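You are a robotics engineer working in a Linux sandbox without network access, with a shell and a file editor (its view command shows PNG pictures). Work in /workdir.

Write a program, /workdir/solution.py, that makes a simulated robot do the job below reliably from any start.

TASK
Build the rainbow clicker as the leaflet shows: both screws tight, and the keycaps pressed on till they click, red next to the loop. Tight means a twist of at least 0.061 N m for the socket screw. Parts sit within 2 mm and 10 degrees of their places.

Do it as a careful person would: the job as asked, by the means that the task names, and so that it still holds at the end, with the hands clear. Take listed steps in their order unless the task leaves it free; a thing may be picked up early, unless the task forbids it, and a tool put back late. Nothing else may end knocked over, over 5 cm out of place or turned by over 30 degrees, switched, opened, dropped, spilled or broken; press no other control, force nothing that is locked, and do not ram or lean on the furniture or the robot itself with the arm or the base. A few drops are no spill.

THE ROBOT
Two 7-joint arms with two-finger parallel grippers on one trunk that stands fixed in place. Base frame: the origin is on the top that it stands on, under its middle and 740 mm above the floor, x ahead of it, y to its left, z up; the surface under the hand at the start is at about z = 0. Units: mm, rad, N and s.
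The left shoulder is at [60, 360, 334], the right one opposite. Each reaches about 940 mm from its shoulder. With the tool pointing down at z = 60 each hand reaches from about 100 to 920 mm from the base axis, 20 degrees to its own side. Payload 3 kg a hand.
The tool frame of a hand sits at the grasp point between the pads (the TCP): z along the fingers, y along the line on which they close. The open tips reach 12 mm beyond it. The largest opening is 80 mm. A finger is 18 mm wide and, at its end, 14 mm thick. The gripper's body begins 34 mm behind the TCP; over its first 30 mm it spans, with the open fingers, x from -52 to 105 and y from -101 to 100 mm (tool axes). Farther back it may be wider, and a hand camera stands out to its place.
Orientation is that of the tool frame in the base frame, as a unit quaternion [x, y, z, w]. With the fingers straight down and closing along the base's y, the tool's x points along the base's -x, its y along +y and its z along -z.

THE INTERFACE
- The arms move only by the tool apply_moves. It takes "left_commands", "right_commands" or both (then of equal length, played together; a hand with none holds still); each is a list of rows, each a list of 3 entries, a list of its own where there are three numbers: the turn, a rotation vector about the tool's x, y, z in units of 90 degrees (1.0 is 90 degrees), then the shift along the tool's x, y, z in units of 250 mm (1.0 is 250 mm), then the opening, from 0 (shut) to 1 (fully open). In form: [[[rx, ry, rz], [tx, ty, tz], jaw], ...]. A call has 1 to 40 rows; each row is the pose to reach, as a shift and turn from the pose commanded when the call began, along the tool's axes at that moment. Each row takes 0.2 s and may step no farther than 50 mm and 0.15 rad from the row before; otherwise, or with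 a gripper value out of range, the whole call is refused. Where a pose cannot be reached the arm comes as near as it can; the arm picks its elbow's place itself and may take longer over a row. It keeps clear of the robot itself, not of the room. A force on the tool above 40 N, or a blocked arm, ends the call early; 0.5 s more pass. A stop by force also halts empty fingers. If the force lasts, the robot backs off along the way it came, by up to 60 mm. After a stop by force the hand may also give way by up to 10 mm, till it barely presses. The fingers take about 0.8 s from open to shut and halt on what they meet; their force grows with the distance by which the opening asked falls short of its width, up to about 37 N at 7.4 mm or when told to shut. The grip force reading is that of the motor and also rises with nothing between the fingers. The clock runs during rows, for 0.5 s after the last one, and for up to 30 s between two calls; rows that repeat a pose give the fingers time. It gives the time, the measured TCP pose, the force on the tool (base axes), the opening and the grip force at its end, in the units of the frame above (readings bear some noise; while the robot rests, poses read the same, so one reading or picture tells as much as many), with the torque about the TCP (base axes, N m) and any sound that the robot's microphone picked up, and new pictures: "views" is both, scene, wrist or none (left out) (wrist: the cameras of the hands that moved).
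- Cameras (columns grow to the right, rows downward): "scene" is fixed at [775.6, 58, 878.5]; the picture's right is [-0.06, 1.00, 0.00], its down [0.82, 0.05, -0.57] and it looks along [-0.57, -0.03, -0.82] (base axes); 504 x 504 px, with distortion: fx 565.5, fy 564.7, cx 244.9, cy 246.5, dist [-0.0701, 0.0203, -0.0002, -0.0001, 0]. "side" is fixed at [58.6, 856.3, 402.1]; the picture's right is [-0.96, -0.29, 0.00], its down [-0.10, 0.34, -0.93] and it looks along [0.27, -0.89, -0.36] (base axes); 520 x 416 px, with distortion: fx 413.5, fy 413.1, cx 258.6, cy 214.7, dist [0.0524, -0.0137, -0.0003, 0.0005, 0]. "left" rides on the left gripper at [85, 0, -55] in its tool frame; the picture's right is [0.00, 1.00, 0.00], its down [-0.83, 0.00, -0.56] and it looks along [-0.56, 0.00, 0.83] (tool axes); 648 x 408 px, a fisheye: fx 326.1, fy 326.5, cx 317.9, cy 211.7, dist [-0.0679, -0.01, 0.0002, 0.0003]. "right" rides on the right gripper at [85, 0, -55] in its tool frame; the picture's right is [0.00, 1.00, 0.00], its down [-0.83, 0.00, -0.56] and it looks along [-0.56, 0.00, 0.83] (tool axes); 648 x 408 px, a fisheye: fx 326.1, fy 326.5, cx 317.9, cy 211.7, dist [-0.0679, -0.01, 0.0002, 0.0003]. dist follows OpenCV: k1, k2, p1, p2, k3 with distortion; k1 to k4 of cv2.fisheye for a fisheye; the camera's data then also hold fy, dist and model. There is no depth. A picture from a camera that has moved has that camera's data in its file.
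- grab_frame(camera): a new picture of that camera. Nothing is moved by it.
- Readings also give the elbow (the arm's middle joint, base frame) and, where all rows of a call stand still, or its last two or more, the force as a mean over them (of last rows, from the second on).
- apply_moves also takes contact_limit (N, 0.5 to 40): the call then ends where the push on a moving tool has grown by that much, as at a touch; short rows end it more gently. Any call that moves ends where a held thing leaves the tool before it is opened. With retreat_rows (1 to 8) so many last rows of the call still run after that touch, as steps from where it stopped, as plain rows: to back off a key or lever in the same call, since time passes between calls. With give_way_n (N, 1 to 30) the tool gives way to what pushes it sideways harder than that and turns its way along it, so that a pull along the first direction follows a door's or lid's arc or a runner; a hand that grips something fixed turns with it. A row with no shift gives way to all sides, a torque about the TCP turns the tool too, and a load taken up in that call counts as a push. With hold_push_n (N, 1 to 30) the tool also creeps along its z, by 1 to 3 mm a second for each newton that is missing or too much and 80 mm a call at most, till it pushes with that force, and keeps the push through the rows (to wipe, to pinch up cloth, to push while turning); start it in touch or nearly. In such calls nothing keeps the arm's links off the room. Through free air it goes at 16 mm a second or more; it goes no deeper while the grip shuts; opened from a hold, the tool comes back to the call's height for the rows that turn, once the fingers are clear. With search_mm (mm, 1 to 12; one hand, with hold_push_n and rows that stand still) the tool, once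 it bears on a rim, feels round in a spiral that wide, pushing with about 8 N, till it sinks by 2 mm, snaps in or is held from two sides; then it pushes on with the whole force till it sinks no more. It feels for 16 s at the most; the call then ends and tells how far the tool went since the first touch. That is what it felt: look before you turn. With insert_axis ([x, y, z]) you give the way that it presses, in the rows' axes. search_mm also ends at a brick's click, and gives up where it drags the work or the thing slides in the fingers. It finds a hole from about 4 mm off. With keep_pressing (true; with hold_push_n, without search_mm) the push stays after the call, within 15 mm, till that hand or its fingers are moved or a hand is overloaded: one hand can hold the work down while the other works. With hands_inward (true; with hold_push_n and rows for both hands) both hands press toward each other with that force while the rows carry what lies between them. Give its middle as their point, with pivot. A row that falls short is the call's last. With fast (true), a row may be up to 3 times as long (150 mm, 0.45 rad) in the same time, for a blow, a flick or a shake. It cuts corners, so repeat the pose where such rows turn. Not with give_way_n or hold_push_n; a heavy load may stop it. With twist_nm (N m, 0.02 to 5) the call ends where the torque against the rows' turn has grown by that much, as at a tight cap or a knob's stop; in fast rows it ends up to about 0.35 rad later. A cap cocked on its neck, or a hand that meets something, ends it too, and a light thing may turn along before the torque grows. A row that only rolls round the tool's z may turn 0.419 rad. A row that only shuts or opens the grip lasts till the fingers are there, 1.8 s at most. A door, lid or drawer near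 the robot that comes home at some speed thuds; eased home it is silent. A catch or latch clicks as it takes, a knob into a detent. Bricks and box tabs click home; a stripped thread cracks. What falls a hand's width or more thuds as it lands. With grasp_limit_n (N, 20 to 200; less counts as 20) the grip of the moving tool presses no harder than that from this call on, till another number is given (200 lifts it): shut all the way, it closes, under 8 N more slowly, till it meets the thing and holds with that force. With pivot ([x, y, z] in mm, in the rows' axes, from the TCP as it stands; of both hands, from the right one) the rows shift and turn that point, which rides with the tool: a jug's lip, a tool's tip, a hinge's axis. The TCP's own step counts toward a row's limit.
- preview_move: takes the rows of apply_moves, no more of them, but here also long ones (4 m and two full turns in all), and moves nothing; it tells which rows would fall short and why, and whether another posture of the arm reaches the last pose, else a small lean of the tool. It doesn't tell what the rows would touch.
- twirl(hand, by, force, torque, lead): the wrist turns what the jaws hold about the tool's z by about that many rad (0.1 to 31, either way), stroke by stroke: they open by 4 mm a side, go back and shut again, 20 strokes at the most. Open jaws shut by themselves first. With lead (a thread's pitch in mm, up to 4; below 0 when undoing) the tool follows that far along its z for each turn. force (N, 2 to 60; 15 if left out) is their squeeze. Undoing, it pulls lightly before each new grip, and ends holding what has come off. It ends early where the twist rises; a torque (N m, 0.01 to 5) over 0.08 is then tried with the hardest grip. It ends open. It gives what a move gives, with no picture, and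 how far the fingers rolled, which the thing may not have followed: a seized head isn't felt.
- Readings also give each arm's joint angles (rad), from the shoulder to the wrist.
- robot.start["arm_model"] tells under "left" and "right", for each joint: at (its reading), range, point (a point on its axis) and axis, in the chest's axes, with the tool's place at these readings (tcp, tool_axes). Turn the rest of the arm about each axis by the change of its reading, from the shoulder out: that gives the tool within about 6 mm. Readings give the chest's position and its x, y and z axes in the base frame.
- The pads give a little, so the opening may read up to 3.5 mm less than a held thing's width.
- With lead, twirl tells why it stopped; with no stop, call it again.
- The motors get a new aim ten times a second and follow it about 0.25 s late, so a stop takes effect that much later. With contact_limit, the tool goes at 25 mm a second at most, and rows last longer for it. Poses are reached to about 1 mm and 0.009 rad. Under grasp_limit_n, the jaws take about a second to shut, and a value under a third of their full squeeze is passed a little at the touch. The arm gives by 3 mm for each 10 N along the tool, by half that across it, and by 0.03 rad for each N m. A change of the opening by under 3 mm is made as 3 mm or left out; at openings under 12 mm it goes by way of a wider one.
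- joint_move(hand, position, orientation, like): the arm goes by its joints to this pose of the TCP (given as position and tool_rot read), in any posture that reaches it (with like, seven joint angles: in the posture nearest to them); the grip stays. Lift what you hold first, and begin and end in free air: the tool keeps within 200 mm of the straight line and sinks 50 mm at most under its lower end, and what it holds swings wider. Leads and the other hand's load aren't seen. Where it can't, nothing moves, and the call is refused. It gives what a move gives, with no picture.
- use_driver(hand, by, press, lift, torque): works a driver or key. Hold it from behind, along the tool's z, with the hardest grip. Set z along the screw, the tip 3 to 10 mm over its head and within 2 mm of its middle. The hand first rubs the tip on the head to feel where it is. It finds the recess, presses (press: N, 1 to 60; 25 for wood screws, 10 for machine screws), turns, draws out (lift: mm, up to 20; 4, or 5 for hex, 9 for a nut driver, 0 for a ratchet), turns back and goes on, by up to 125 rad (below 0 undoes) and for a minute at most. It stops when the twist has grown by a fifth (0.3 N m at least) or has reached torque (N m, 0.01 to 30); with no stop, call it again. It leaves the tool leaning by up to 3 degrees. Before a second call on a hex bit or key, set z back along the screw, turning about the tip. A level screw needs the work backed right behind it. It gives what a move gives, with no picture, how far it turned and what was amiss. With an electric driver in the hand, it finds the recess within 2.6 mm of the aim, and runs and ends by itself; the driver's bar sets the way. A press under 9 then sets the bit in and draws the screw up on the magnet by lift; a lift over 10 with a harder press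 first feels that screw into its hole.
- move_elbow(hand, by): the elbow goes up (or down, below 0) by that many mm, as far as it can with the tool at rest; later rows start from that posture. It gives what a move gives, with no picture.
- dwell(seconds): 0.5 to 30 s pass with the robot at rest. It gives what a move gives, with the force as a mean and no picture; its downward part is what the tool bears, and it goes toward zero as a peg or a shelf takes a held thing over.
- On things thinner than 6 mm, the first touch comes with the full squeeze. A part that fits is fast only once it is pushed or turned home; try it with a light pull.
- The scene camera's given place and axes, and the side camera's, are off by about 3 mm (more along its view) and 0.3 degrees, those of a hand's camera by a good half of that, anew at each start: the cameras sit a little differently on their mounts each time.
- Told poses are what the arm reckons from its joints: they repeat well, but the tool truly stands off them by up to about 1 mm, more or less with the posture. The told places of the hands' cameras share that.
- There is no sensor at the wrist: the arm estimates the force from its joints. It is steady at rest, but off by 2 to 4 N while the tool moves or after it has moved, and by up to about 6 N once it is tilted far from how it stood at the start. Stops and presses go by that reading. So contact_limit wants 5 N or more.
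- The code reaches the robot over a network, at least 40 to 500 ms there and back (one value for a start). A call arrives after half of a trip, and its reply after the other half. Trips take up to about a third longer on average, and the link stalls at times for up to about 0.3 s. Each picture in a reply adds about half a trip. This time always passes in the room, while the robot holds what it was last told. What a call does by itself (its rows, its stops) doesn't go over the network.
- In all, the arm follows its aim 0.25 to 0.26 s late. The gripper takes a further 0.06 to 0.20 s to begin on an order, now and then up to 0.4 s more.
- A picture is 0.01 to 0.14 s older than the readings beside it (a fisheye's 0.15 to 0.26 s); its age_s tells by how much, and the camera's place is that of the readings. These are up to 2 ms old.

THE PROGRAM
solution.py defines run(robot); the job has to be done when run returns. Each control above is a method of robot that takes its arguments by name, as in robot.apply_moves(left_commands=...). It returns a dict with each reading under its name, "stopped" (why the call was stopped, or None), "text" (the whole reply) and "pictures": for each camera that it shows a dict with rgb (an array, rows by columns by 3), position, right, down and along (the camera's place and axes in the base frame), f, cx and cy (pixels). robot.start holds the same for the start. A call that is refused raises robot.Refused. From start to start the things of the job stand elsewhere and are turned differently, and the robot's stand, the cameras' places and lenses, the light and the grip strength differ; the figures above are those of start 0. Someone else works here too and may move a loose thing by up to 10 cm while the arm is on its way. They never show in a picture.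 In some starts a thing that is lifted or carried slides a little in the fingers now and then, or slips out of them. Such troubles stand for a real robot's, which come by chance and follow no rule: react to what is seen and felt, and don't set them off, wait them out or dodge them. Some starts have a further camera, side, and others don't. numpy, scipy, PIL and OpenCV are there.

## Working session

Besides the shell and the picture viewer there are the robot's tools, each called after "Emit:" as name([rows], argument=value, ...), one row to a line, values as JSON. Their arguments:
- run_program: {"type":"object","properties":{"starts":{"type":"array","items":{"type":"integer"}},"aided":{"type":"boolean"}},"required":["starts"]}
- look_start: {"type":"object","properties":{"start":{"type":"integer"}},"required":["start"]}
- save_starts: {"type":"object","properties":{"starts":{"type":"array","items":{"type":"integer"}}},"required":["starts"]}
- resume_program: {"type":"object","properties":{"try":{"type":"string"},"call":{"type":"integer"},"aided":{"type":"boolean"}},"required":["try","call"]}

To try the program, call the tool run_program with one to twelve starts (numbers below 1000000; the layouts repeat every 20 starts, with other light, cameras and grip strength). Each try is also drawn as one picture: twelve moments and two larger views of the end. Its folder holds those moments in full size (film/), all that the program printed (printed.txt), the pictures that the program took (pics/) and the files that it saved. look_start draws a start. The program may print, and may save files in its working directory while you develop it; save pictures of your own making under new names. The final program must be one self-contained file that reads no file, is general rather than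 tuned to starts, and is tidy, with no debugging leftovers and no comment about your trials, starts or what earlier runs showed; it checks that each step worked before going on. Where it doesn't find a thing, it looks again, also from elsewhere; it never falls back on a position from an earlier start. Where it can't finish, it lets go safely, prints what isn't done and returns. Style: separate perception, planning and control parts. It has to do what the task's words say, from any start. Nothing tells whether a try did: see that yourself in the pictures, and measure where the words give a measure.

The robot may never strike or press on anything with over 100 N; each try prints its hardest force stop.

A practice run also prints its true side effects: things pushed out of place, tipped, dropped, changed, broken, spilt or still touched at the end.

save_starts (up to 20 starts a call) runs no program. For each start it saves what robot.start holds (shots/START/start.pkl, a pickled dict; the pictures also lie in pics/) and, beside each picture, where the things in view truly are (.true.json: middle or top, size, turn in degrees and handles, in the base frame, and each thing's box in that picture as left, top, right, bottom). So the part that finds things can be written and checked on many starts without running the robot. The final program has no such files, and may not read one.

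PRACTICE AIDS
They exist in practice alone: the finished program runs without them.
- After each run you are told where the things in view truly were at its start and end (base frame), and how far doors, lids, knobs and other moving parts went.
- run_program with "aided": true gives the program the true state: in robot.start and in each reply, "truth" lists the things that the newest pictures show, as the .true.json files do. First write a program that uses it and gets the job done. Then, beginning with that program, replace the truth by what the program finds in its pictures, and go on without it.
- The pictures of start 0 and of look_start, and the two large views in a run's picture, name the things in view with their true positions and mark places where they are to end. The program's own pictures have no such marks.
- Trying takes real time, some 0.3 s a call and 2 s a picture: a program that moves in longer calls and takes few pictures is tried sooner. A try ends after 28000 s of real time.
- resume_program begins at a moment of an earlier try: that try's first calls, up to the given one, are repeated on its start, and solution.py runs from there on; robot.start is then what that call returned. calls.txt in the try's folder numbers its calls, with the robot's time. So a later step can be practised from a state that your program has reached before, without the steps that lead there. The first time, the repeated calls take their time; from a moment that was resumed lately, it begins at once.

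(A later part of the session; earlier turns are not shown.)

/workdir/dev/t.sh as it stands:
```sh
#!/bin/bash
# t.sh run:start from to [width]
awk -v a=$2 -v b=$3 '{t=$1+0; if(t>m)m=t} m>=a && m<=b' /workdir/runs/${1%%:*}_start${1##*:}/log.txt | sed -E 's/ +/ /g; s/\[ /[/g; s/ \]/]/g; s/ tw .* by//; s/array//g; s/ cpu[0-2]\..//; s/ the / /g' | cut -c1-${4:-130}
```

```bash
cd /workdir && ls src dev && wc -l src/*.py && dev/t.sh 059:279 780 950 260 | head -120
```

```text
dev:
ba.py
cam.py
census.pkl
census.py
dv.py
ed.py
fv.py
g.sh
hooks.py
kit.py
lib0.py
mont.py
off.py
ride.py
rs.py
sm.py
sp.py
t.sh
t1.py
t2.py
t_census.py
t_edge.py
t_fit.py
t_plan.py
t_shape.py
t_survey.py
t_sweep.py
x_edge.py
x_inspect.py
x_self.py

src:
0_geometry.py
1_perception.py
2_scene.py
3_parts.py
4_planning.py
5_handling.py
6_control.py
7_job.py
8_steps.py
   161 src/0_geometry.py
   357 src/1_perception.py
   149 src/2_scene.py
   366 src/3_parts.py
   500 src/4_planning.py
   298 src/5_handling.py
   318 src/6_control.py
   195 src/7_job.py
   567 src/8_steps.py
  2911 total
 792.1 take see screwdriver right c3 [401.37 -254.65 92.25] y150.0 t120.0 [-0.1 0.5 0.2 2.3 0.4 1.4 0.3]
 797.2 take see screwdriver right c4 [341.31 -153.42 92.25] y-120.0 t120.0 [0.3 0.5 0.4 2.1 -0.4 1.6 0.]
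 798.1 fit_standing_driver v89 d [-0.03 0.48 -0.] [0. 0. 0.7] ag0.72 es0.69 TRUE [0.1 0. -0.7] y-95.0 t0
 798.1 fit_standing_driver v89 d [3.01 -3.68 -1.25] [-2.3 -0.6 -0.4] ag0.47 es0.34 TRUE [-5.8 1. -0.6] y-95.0 t0
 798.1 fit_standing_driver v89 d [1.51 1.13 -0.86] [0.7 -0.7 -4.4] ag0.38 es0.24 TRUE [-4.3 -5.8 -0.7] y-95.0 t0
 798.1 fit_standing_driver v89 d [4.64 3. -0.77] [0.1 -3.1 12.9] ag0.49 es0.31 TRUE [3.7 -4.9 -1.1] y-95.0 t0
 798.1 fit_standing_driver v89 d [-4.49 7.12 -1.59] [4.6 0.6 -1.9] ag0.57 es0.39 TRUE [4.3 -0.7 -0.5] y-95.0 t0
 798.1 fit_standing_driver v89 d [-4.7 -2.35 -1.21] [-0.5 2.9 -16.9] ag0.48 es0.23 TRUE [4.7 4.5 -0.6] y-95.0 t0
 798.1 fit_standing_driver v89 d [-5.33 -9.89 -1.83] [-3.8 5. -1.3] ag0.64 es0.45 TRUE [-0.8 3. -0.4] y-95.0 t0
 801.8 take take screwdriver right c0 [351.9 -226.04 92.07] y-94.1 t180.0 [0.2 -0.3 0.3 3. 0.2 0.4 -1.2]
 802.6 fit_standing_driver v90 d [-0.23 0.14 -0.] [-0. 0. -0.2] ag0.73 es0.62 TRUE [-0.1 -0.9 -0.7] y-95.0 t0
 802.6 fit_standing_driver v90 d [-3.39 -5.93 -0.13] [-2.7 3.2 15.3] ag0.53 es0.30 TRUE [-5.5 -1.3 -1.8] y-95.0 t0
 802.6 fit_standing_driver v90 d [-4.97 0.12 -0.34] [0.7 2.2 12.9] ag0.54 es0.26 TRUE [-4.8 -10.8 -0.6] y-95.0 t0
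 802.6 fit_standing_driver v90 d [-4.96 -1.69 -0.87] [-1.7 2.1 -7.4] ag0.48 es0.20 TRUE [3.7 -11.5 -0.] y-95.0 t0
 802.6 fit_standing_driver v90 d [-2.56 5.88 -0.19] [2.9 2.5 -3.3] ag0.52 es0.27 TRUE [5.1 -1.6 -1.7] y-95.0 t0
 802.6 fit_standing_driver v90 d [-7.35 -0.19 0.97] [-1.4 5.8 -22.1] ag0.47 es0.29 TRUE [4.5 4.2 -3.2] y-95.0 t0
 802.6 fit_standing_driver v90 d [-10.1 0.57 0.54] [2. 7.2 20.7] ag0.49 es0.26 TRUE [-4. 3.4 -2.9] y-95.0 t0
 809.1 grip 23.4 [-2.2 0.2 0.5] 30.3
 818.5 take bring screwdriver to its place right c32 [243.96 113.07 116.71] y126.0 t179.8 [0.8 0.2 0.4 2.4 -0.2 0.6 -2.1]
 819.3 fit_driver v91 (([0., 0., 0.]), ([0., 0., 0.]), 'TRUE [0.6 -0.4 -0.2] y15.0 t0')
 819.3 fit_case v91 [-0.42 -0.15 0.01] ag0.70 es0.80
 823.6 press 6.5 went 6.8 to 110.63 [-2.6 -0.2 -0.5] 23.4
 826.1 press 6.5 went 2.5 to 108.13 [-2. -0.3 -0.3] 23.4
 828.9 fit_case v92 [0.16 -0.1 0.01] ag0.70 es0.81
 828.9 tip [0.09 -0. 84.83] -> [-0.38 -0.6 84.63]
 838.1 spin [-94.9 0.1 14.] 7.6 -> [-95.3 -0. 13.4] [-0. 1. 5.] 4.35 
 849.4 spin [-94.6 0.1 13.9] 6.0 -> [-95.5 1. 13.7] [-2. -0. 1.] 3.38 STOP
 851.4 spin [-95.5 1. 13.7] 0.9 -> [-95.1 0.9 14.] [-2. 0. 1.] 0.5 
 861.5 spin [-94.2 0.2 13.9] 7.2 -> [-95.6 1.1 13.5] [-0. 0. 4.] 4.34 
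 872.3 spin [-94.9 0.4 13.9] 6.9 -> [-94.5 0.8 13.7] [-1. -3. 5.] 4.34 
 883.0 spin [-94.3 -0.5 13.7] 8.0 -> [-95.9 0.2 14.] [-2. -1. 2.] 0.87 STOP
 884.8 spin [-95.9 0.2 14.] 1.9 -> [-95.6 0.6 14.1] [-3. 0. 1.] 0.5 
 893.6 spin [-94. 0.4 13.8] 6.7 -> [-93.8 1. 13.9] [-0. -1. 5.] 4.34 
 905.3 spin [-94.3 -0.2 13.8] 9.1 -> [-94.2 -0.5 13.7] [-3. -1. 8.] 4.34 
 908.5 SETBACK screw does not turn v92
 909.4 grip 23.4 [-0.2 -0.3 1.3] 29.6
 917.8 take bring screwdriver to its place right c32 [243.64 113.29 116.51] y156.0 t179.6 [1. 0.2 0.2 2.4 -0.1 0.6 -2.7]
 918.7 fit_driver v93 (([0., 0., 0.]), ([0., 0., 0.]), 'TRUE [1. 0.3 0.2] y45.0 t0')
 918.7 fit_case v93 [-1.36 0.07 -0.46] ag0.67 es0.68
 923.0 press 6.5 went 6.7 to 111.03 [-2.2 -1.3 0.4] 23.4
 925.5 press 6.5 went 3.3 to 107.73 [-1.2 -0.6 3.8] 23.4
 928.3 fit_case v94 [0.04 -0. 0.05] ag0.60 es0.84
 928.3 tip [-0.38 -0.6 84.63] -> [0.37 -0.6 84.23]
 940.3 spin [-93. -0.3 14.1] 9.2 -> [-93.6 -0.2 10.6] [-2. -1. -0.] 4.34 
 948.2 SETBACK key misses screw v94
 949.0 grip 23.4 [-1.6 -0.4 -0.2] 30.0
```

```bash
cd /workdir && cat src/8_steps.py
```

```text
# ======================================================================================
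# The job: taking parts and putting them down
# ======================================================================================

# Where to try, in this order, round a place at which something does not go in.
PROBES = np.vstack([np.zeros(3), ring(1, 0, 4)[[0, 2, 1, 3]], ring(2, 0, 2), square(2, 0)])


class Handler(Scout):
    """Takes parts, measures how they sit in the fingers, and puts them down."""

    def __init__(self, robot):
        super().__init__(robot)
        self.fees = {kind: {(hand, kind.holds[0]): 0 for hand in HANDS} for kind in [*STOCK, DRIVER]}

    @property
    def loaded(self):
        """The arm that holds a part, if any."""
        return next((arm for arm in self.arms.values() if arm.load), None)

    def holds(self, kind):
        return self.loaded is not None and self.loaded.load.kind is kind

    def fetch(self, kind, tasks):
        """Takes a part in the hold that its tasks need, laying it down on the way if it lies badly."""
        fees = self.fees[kind] = self.handling.fees(kind, tasks)
        arm = self.loaded
        if arm:
            fee = self.handling.least_cost(tasks(arm.hand, arm.load))
            if arm.load.chances > 0 and fee < min(fees.values(), default=np.inf) + 50:
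                return arm
            self.put_down(arm)
        if not fees:
            raise NoWay(f"neither hand can bring the {kind.name} to its place")
        for _ in range(5):
            part = self.locate(kind)
            if self.seize(part) or (self.examine_neighbours(part) and self.seize(part)):
                part.chances = 2
                return self.loaded
            if part.ready and kind not in STOCK:
                raise NoWay(f"found no way to take the {kind.name}")
            self.shift(part)
        raise Setback(f"cannot get the {kind.name} to lie well")

    def seize(self, part):
        """Takes a part in its final hold, if it lies well for that."""
        grasps = self.handling.final_grasps(part, self.fees[part.kind]) if part.ready else []
        try:
            way = self.pilot.take(grasps, f"take the {part.kind.name}", 110 if part.kind in STOCK else np.inf)
        except NoWay:
            return False
        self.pick(part, *way)
        return True

    def shift(self, part):
        """Takes a part in any hold and puts it down where it lies better. If that is hard, makes room for it."""
        grasps, part.backing = self.handling.interim_grasps(part), 0.7 * part.backing
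        others = {replace(option, cost=option.cost + 130): other for other in self.world.neighbours(part)
                  if other.measured for option in itertools.islice(self.handling.interim_grasps(other), 10)}
        for _ in range(4):
            try:
                option, arm = self.pilot.take([*itertools.islice(grasps, 30), *others], f"get at the {part.kind.name}")
            except NoWay:
                continue
            self.pick(others.get(option, part), option, arm)
            return self.put_down(arm)
        if self.world.floor(part.place) > self.world.table and norm(from_base(part.place)) < 102:
            return self.shove_mat(part.place)
        raise NoWay(f"cannot get at the {part.kind.name}")

    def shove_mat(self, place):
        """Pushes a place on the mat away from an arm's base, once the parts in the mat's way are laid aside."""
        if self.loaded:
            self.put_down(self.loaded)
        for _ in range(7):
            part = next((part for kind in STOCK for part in self.world.loose(kind)
                         if self.world.beyond_mat(part.place, 45) and (part.backing > 0.6 or not part.measured)), None)
            if part and self.examine(part):
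                self.shift(part)
        option, arm = self.pilot.take(self.handling.shoves(place), "push the mat")
        _, start, end = option.poses
        arm.settle(start, tolerance=1)
        self.shaken = True
        arm.nudge(end.p - start.p, pace=3, contact_limit=22)
        arm.nudge(0.2 * (start.p - end.p))
        arm.nudge(UP * 35)
        self.find_case_again()
        self.shaken, self.first_views = False, self.survey(stray=False)

    def find_case_again(self):
        views, shape = [], clicker_shape(self.world.parts, self.world.surface)
        for looks, span in ((KIT_LOOKS[:3], 45), (KIT_LOOKS[3:], 110)):
            views += self.kit_views(self.pilot.active or "left", looks)
            if case := views and ridden_up(views, shape, self.world.case, span):
                self.reseat(case)
                raise Setback("the case had ridden up on its cradle")
            if case := views and fit_case(views, shape, self.world.case, span):
                return self.world.move_case(case)
        if not self.world.loose(TOP_PLATE):  # which may have fallen on the case and hide it
            raise Lost("cannot find the case")

    def reseat(self, case):
        """Takes the case by its raised end and slides it off the end stop, so that it drops back into the cradle."""
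        if self.loaded:
            self.put_down(self.loaded)
        uphill = case.R[:, 0] * np.sign(case.R[2, 0])
        overlap = np.clip((case.p - self.world.kit.p) @ uphill, 6, 25)
        options = self.handling.touches(case.p + 82 * uphill - 6 * UP, HANDS, 56.0, quarters=(0, 2))
        option, arm = self.pilot.take(options, "reseat the case")
        arm.settle(option.poses[1], tolerance=1)
        arm.grip(0.0)
        arm.nudge(-overlap * uphill * [1, 1, 0], pace=3)
        arm.press(10)
        arm.grip(56.0)
        arm.nudge(UP * 40)

    def pick(self, part, option, arm):
        kind, (above, grasp) = part.kind, option.poses
        view = arm.look()
        seen, score = refit([view], kind, part.pose)
        if view.sees(part.place) and score < 0:
            self.handling.failures.append(grasp)
            raise Setback(f"the {kind.name} is no longer where it was")
        if part.ready and grasp.R[2, 2] < -0.97 and kind not in (SCREW, DRIVER) and score > kind.convincing / 2:
            above, grasp, part.pose = (seen @ part.pose.inverse @ pose for pose in (above, grasp, part.pose))
        arm.move(above)
        arm.settle(grasp)
        if part.ready and arm.pose.p[2] > grasp.p[2] + 2.5:
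            raise Bump(f"the fingers do not get down to the {kind.name}")
        if kind is SCREW and part.flat:
            arm.press(2.5)
            part.pose = part.pose.shifted(UP * np.clip(arm.lowest - self.world.floor(part.place), -1.5, 1.5))
            arm.nudge(0.5 * UP)
        arm.grip(0.0)
        part.backing, part.measured, part.flat, part.chances = 2.0, False, False, 0
        if not 2.5 < arm.width < option.opening - 3:
            self.handling.failures.append(grasp)
            part.backing = self.trust(kind, part.place)
            self.dead_ends.append((kind, part.place))
            for neighbour in self.world.neighbours(part):
                neighbour.measured = False
            raise Setback(f"missed the {kind.name}")
        arm.load, part.held = part, squeezed(kind, arm.pose.inverse @ part.pose)
        arm.move(above, reach=10)
        if kind is DRIVER:  # its tip has to clear the holder however far it slides in the fingers
            arm.nudge(UP * 30, pace=10)

    def put_down(self, arm):
        """Frees a hand: the screwdriver goes back in its holder, the plate on its rest, the others on a free spot."""
        part = arm.load
        if part.kind is DRIVER:
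            with suppress(NoWay, BadHold):
                return self.stow(arm)
        if part.kind is TOP_PLATE:
            options = self.handling.homings(arm.hand, part)
        else:
            options = self.handling.releases(arm.hand, part, round(arm.width), self.fees[part.kind])
        option, _ = self.pilot.take(options, f"lay the {part.kind.name} down")
        arm.settle(option.poses[1].shifted(3 * UP), tolerance=1.5)
        arm.press(4)
        self.handling.failures.append(option.poses[1])
        self.let_go(arm)
        if part.kind in STOCK:
            self.wipe_off(arm, part)

    def wipe_off(self, arm, part):
        """Feels whether a part that was let go clings to a pad, and if so pushes it off on a screw stand."""
        for _ in range(3):
            arm.grip(0.0)
            if arm.width < 2.5:
                return
            options = [option for stand in self.world.kit(SCREW_STANDS + UP * 13)
                       for option in self.handling.touches(stand, [arm.hand], arm.width + 10)]
            option, _ = self.pilot.take(options, f"wipe the {part.kind.name} off")
            arm.settle(option.poses[1], tolerance=1)
            arm.press(11)
            part.pose, part.measured = part.kind.posed(arm.pose.p, np.eye(3)), False
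            arm.nudge(UP * 35)

    def stow(self, arm):
        """Stands the screwdriver in its holder."""
        driver, holder = arm.load, self.world.holder
        option, _ = self.pilot.take(self.handling.homings(arm.hand, driver), "reach the holder")
        view = arm.look()
        self.measure_hold(driver, [view])
        seen = align([view], HOLDER, sweep([view], HOLDER, holder, 9), LEVEL)
        if edge_share([view], HOLDER, seen) > 0.55 and agreement([view], HOLDER, seen)[0] > 0.1:
            holder = seen
        home = Pose(holder.p, option.poses[1].R @ driver.held.R)
        self.feel_in(arm, home.shifted(UP * 10) @ driver.held.inverse, depth=HOLDER_HEIGHT - 6, spread=1.5)
        arm.press(12)
        self.let_go(arm, rise=50)
        driver.pose, driver.flat = home, True

    def let_go(self, arm, rise=28.0):
        part, arm.load = arm.load, None
        part.pose, part.held = arm.pose @ part.held, None
        arm.grip(max(arm.width + 9, 16))
        arm.nudge(UP * rise)
        part.clicked, arm.clicked = arm.clicked and part.kind in CAPS, False
        return part

    def measure_hold(self, part, views):
        """Measures a held part in the last of some views, and rules it out of them all."""
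        kind, pose = part.kind, fit_hold(views[-1], part.kind, part.held)
        if pose is None:
            raise BadHold(f"the {kind.name} has slid in the fingers")
        part.held = views[-1].tool.inverse @ pose
        for view in views:
            view.cover(kind.boxes(view.tool @ part.held, 0.5))

    def feel_in(self, arm, tool, depth, spread):
        """Lowers the held part by `depth` into its seat, trying a little aside where it meets the rim."""
        mouth = tool.p[2] + depth
        for offset in spread * PROBES:
            arm.settle(tool.shifted(tool.levelled().R @ offset + UP * (depth + 1.5)))
            for level in sorted({mouth - min(depth, 3), tool.p[2]}, reverse=True):
                arm.press(arm.pose.p[2] - level + 1)
                if arm.pose.p[2] > level + 1.4:
                    break
            else:
                return
            arm.nudge(UP * (mouth + 2 - arm.pose.p[2]))
        self.handling.failures.append(tool)
        raise Setback(f"the {arm.load.kind.name} does not go in")

    def recover(self, setback):
        """Gets the hands off the table after a setback, and takes note of what they have lost or run into."""
        arm, bumped = self.loaded, isinstance(setback, Bump) and self.loop_side is not None
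        if bumped:
            self.handling.failures += self.pilot.latest[:2]
        if arm:
            arm.grip(0.0)
        if arm and arm.width < 2:
            part = self.let_go(arm, rise=15)
            part.pose = part.kind.standing(part.pose, self.world.floor(part.place))
            self.shaken |= part.kind is DRIVER
            return
        self.shaken |= bumped
        if arm:
            arm.nudge(UP * 15)
            if isinstance(setback, NoWay) and arm.load.chances > 0:
                self.handling.handicaps[arm.hand] += 100
            elif isinstance(setback, NoWay):
                with suppress(Setback):
                    self.pilot.retreat()
            arm.load.chances -= 2 if isinstance(setback, (BadHold, NoWay)) else 1
            return
        for arm in self.arms.values():
            if arm.pose.p[2] < 150:
                if arm.opening == 0:
                    arm.grip(max(arm.width + 8, 14))
                arm.nudge(UP * 30)
        if isinstance(setback, NoWay) and self.pilot:
            with suppress(Setback):
                self.pilot.park()


# ======================================================================================
# The job: the steps of the leaflet
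# ======================================================================================

# Heights above the top of the case.
SWITCH_SEAT, CAP_SEAT = -5.0, 11.0
LOOSE_SCREW, TIGHT_SCREW = -0.3, -4.5
SOCKET_DEPTH = 3.5
DRIVEN_TIP = TIGHT_SCREW + 16.8 - SOCKET_DEPTH
# The least twist that the arm can tell from its own friction, well above what makes a screw tight (N m).
FIRM_TWIST = 0.25


class Job(Handler):
    """Builds the clicker step by step, checking each step."""

    def measure_case(self, views):
        case = fit_case(views, clicker_shape(self.world.parts, self.world.surface), self.world.case)
        if case is None or apart(case, self.world.case) > 3:
            self.shaken = True
            raise Setback("the case is not where it was")
        self.world.move_case(case)

    def aim(self, arm, tasks, asides=(0,)):
        """Brings the held part over its task and measures both there; gives the tool's poses for the task."""
        part, hold = arm.load, arm.load.held
        option, _ = self.pilot.take(tasks(arm.hand, part), f"bring the {part.kind.name} to its place")
        seats = [self.world.case.inverse @ pose @ part.held for pose in option.poses[1:]]
        views = []
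        for aside in asides:
            if aside:
                arm.move(option.poses[0] @ Pose([0, aside, 0]))
            views.append(arm.look())
        self.measure_hold(part, views)
        if norm(part.held.p - hold.p) > 20:
            raise BadHold(f"the {part.kind.name} has swung in the fingers")
        self.measure_case(views)
        return [self.world.case @ seat @ part.held.inverse for seat in seats]

    def sits(self, views, kind, seat):
        """Whether the views show a part of this kind in a seat."""
        pose = self.world.case @ seat
        if kind is SCREW:
            return screw_lean(views, self.world.case, seat) is not None
        if kind is TOP_PLATE:
            seen, score = refit(views, kind, pose)
        else:
            shape = Shape(standing_out(kind, BASE, self.world.surface - seat.p[2]), pitch=kind.shape.pitch)
            seen = align(views, shape, pose, LEVEL)
            score = agreement(views, shape, seen)[0]
        if kind is SWITCH and not stem_shows(views, seen):
            return False
        return score > 0.7 * kind.convincing and norm(seen.p - pose.p) < 2

    def confirm(self, part, seat, views):
        """Checks by its click or by eye, from up to four sides, that a part sits in a seat, and takes note of it."""
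        while not (part.clicked or views and self.sits(views[-1:], part.kind, seat)):
            if len(views) == 4:
                return False
            views.append(self.view(self.handling.looks(part.place, views, [part]), f"the {part.kind.name}"))
        part.seat, part.pose = seat, self.world.case @ seat
        self.note(part.kind, [])
        return True

    def build_in(self, insert, seat, kind):
        """Puts a part in a seat. A small one that was lost over the seat may sit in it already."""
        for part in self.world.loose(kind) if kind in STOCK else ():
            over = not part.measured and norm((part.pose.p - self.world.case(seat.p))[:2]) < 8
            if over and self.confirm(part, seat, []):
                return
        arm = insert(kind, seat)
        if not self.confirm(self.let_go(arm), seat, [arm.look()]):
            raise Setback(f"the {kind.name} does not sit in its place")

    def make_way(self):
        """Slides the mat a little away from the robot if an arm's base leaves no room to turn a screw."""
        for x in SCREW_HOLES:
            for _ in range(5):
                fees = self.handling.fees(DRIVER, partial(self.handling.strokes, [x, 0, DRIVEN_TIP]))
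                place = self.world.case([x, 0, 0])
                if min(fees.values(), default=np.inf) < 110 or not any(self.handling.shoves(place)):
                    break
                try:
                    self.shove_mat(place)
                except NoWay as setback:
                    self.recover(setback)

    def insert_switch(self, kind, seat):
        tasks = partial(self.handling.placings, seat, 28)
        arm = self.fetch(kind, tasks)
        self.feel_in(arm, *self.aim(arm, tasks), depth=5, spread=1.2)
        return arm

    def insert_plate(self, kind, seat):
        tasks = partial(self.handling.placings, seat, 26, fuss=45)
        arm = self.fetch(kind, tasks)
        tool, = self.aim(arm, tasks, (-45, 45))
        arm.move(tool.shifted(UP * 20))
        self.feel_in(arm, tool, depth=5, spread=1.2)
        return arm

    def insert_screw(self, kind, seat):
        """Sets a screw's tip in its hole in the plate, through which it drops when let go."""
        tasks = partial(self.handling.placings, raised(seat, PLATE_SEAT), 12)
        arm = self.fetch(kind, tasks)
        tool, = self.aim(arm, tasks, (10,))
        arm.move(tool.shifted(UP * 12))
        self.feel_in(arm, tool.shifted(-UP * 3), depth=3, spread=0.7)
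        return arm

    def insert_cap(self, kind, seat):
        """Sets a keycap on its stem, feeling for that if the cap stands high, and presses it down."""
        tasks = partial(self.handling.placings, seat, 24)
        arm = self.fetch(kind, tasks)
        tool, = self.aim(arm, tasks)
        arm.settle(tool.shifted(UP * 5))
        arm.press(5.5)
        if arm.pose.p[2] > tool.p[2] + 1.6 and not arm.clicked:
            arm.feel_round()
        arm.press_till_click()
        return arm

    def straighten(self, screw, lean):
        """Pinches the head of a screw that is caught aslant in its hole, so that it drops in."""
        options = [replace(option, cost=option.cost - 60 * abs(option.poses[0].R[:, 1] @ unit(lean)))
                   for option in self.handling.touches(screw.pose(UP * 12.5), HANDS, 22.0)]
        option, arm = self.pilot.take(options, "straighten the screw")
        arm.settle(option.poses[1])
        arm.grip(0.0)
        arm.grip(18.0)
        arm.nudge(UP * 25)

    def fit_screw(self, x):
        """Sets a screw in its hole, unless one is there, and sees to it that it stands straight."""
        seat = Pose([x, 0, LOOSE_SCREW])
        if not self.world.seated(SCREW, x):
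            self.build_in(self.insert_screw, seat, SCREW)
        screw, = self.world.seated(SCREW, x)
        for pinches in range(3):
            views = []
            for _ in range(2):
                views.append(self.view(self.handling.looks(screw.place, views, [screw]), "the screw"))
            self.measure_case(views)
            lean = screw_lean(views, self.world.case, seat)
            if lean is not None and norm(lean) < 2.2:
                screw.measured = True
                return
            if lean is None or pinches == 2:
                break
            self.straighten(screw, lean)
        screw.seat, screw.measured = None, lean is not None
        raise Setback("the screw does not stand in its hole")

    def measure_tip(self, arm, tool, spot):
        """Sets the driver's tip down on a spot of the plate to feel its height, then measures it there by eye."""
        driver = arm.load
        arm.settle(tool.shifted(spot + UP * 9 - tool(driver.held.p)), tolerance=2)
        for _ in range(3):
            height = arm.pose.p[2]
            arm.press(6.5)
            if height - arm.pose.p[2] < 5:
                break
        tip = along_sight(arm.pose(driver.held.p), arm.pose(CAMERA_PLACE), spot[2])
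        driver.held = swung(driver.held, arm.pose.inverse(tip))
        arm.nudge(UP * 3.5)
        view = arm.look()
        driver.held = swung(driver.held, view.tool.inverse(fit_tip(view, view.tool @ driver.held)))
        view.cover(DRIVER.boxes(view.tool @ driver.held, 0.5))
        arm.nudge(UP * 13)
        self.measure_case([view])

    def stroke(self, arm, start, angle):
        """Sets the driver in, turns it and comes back. Gives the tip's height and whether the screw stood firm."""
        tip = arm.load.held.p
        arm.settle(start, tolerance=0.4)
        arm.nudge(-UP * 7, pace=2.5)
        if start.p[2] - arm.pose.p[2] > 6.6:
            raise Setback("the key misses the screw")
        firm = (arm.spin(tip, strides(0, angle, 0.28), twist_nm=FIRM_TWIST)
                and arm.spin(tip, strides(0, 0.5, 0.1), twist_nm=FIRM_TWIST))
        height = self.world.case.inverse(arm.pose(tip))[2]
        # A key that is wedged in its socket lifts the work with it; a wiggle lets that drop.
        back = [0, 0] + firm * [-0.06, -0.12, -0.18, -0.09, 0, 0.06, 0.12, 0]
        back += list(strides(0, -arm.turned_from(start), 0.42))
        arm.spin(tip, back, rises=np.minimum(3.5 * np.arange(1, len(back) + 1), 7))
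        return height, firm

    def tighten(self, x):
        """Turns a screw till it is down and has stood firm against two strokes."""
        tasks = partial(self.handling.strokes, [x, 0, DRIVEN_TIP])
        if self.loaded and self.loaded.load.chances <= 0:
            self.put_down(self.loaded)
        if not any(part.measured for part in self.world.seated(SCREW, x)) and not self.holds(DRIVER):
            self.fit_screw(x)
        screw, = self.world.seated(SCREW, x)
        arm = self.fetch(DRIVER, tasks)
        screw.measured = False
        poses = self.aim(arm, tasks)
        sixths, socket = len(poses) - 1, self.world.case.inverse @ poses[0] @ arm.load.held
        self.measure_tip(arm, poses[0], self.world.case([x - 13 * np.sign(x), 0, PLATE_SEAT]))
        tool = self.world.case @ socket @ arm.load.held.inverse
        arm.move(tool.shifted(UP * 14))
        lowest, firm, misses, swivel = [DRIVEN_TIP + LOOSE_SCREW - TIGHT_SCREW], 0, 0, self.pilot.swivel
        while firm < 2:
            self.pilot.mind_elbow(swivel + 20)
            start = tool.shifted(0.8 * PROBES[misses % 5] + UP * (lowest[-1] + 5 - DRIVEN_TIP))
            height, stood = self.stroke(arm, start, stroke_angle(sixths))
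            misses += height > lowest[-1] + 1.5
            lowest.append(np.clip(height, DRIVEN_TIP, lowest[-1]))
            firm += stood and height < DRIVEN_TIP + 2.5
            if firm < 2 and len(lowest) > 28 // sixths and lowest[-28 // sixths] - lowest[-1] < 0.3:
                self.handling.failures.append(tool)
                raise Setback("the screw does not turn")
        screw.seat = Pose([x, 0, TIGHT_SCREW])
        arm.load.chances = 2
        arm.nudge(UP * 20)

    def return_driver(self):
        if self.loaded:
            self.put_down(self.loaded)
        for _ in range(3):
            driver = self.locate(DRIVER)
            if driver.ready:
                return
            self.shift(driver)
        raise Setback("the screwdriver does not stay in its holder")

    def fit_cap(self, kind):
        """Presses a keycap on; if it has not clicked while it was held, once more with the fingertips."""
        if not self.world.seated(kind):
            self.build_in(self.insert_cap, Pose([-self.loop_side * POCKETS[CAPS.index(kind)], 0, CAP_SEAT]), kind)
        cap, = self.world.seated(kind)
        if not cap.clicked:
            top = cap.pose(2 * kind.middle)
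            option, arm = self.pilot.take(self.handling.touches(top, HANDS, 4.0), f"press the {kind.name}")
            arm.settle(option.poses[1].shifted(UP * 4), tolerance=1)
            arm.press(4)
            arm.press_till_click()
            arm.nudge(UP * 25)
            cap.clicked, arm.clicked = arm.clicked, False
        if not cap.clicked:
            cap.seat, cap.measured, cap.flat = None, True, True
            raise Setback(f"the {kind.name} does not click")

    def steps(self):
        yield "finding the kit", self.learn_table
        yield "making room for the screwdriver", self.make_way
        for number, x in enumerate(POCKETS, 1):
            yield f"switch {number}", partial(self.build_in, self.insert_switch, Pose([x, 0, SWITCH_SEAT]), SWITCH)
        yield "the top plate", partial(self.build_in, self.insert_plate, Pose(UP * PLATE_SEAT), TOP_PLATE)
        for number, x in enumerate(SCREW_HOLES, 1):
            yield f"screw {number}", partial(self.fit_screw, x)
        for number, x in enumerate(SCREW_HOLES, 1):
            yield f"tightening screw {number}", partial(self.tighten, x)
        yield "putting the screwdriver back", self.return_driver
        for kind in CAPS:
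            yield f"the {kind.name}", partial(self.fit_cap, kind)
        yield "checking that the screwdriver still stands", self.return_driver

    def attempt(self, step, patience=14):
        """Does a step, trying anew after each setback as long as the patience lasts."""
        if self.handling:
            self.handling.handicaps = dict.fromkeys(HANDS, 0)
        while True:
            try:
                if self.shaken:
                    self.find_case_again()
                    self.shaken = False
                return step()
            except Setback as setback:
                self.recover(setback)
                patience -= setback.weight
                if patience <= 0:
                    raise

    def withdraw(self):
        """Puts down whatever is still held and takes the hands clear."""
        if self.loaded:
            self.put_down(self.loaded)
        if self.pilot:
            self.pilot.park()

    def abandon(self):
        """Lowers whatever is still held till it touches something, and lets go of it there."""
        arm = self.loaded
        if arm:
            lowest = min(arm.lowest, (arm.pose @ arm.load.held)(arm.load.kind.corners)[:, 2].min())
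            arm.nudge(UP * (self.world.table - lowest), pace=15, contact_limit=7)
            self.let_go(arm, rise=80)

    def build(self):
        steps = list(self.steps())
        try:
            while steps:
                self.attempt(steps[0][1])
                steps.pop(0)
            print("The clicker is built.")
        except Setback as setback:
            print(f"Gave up: {setback}. Not done: {', '.join(name for name, _ in steps)}.")
        try:
            self.shaken = False
            self.attempt(self.withdraw, patience=6)
        except Setback as setback:
            print(f"The hands are not parked: {setback}.")
            self.abandon()


def run(robot):
    Job(robot).build()
```

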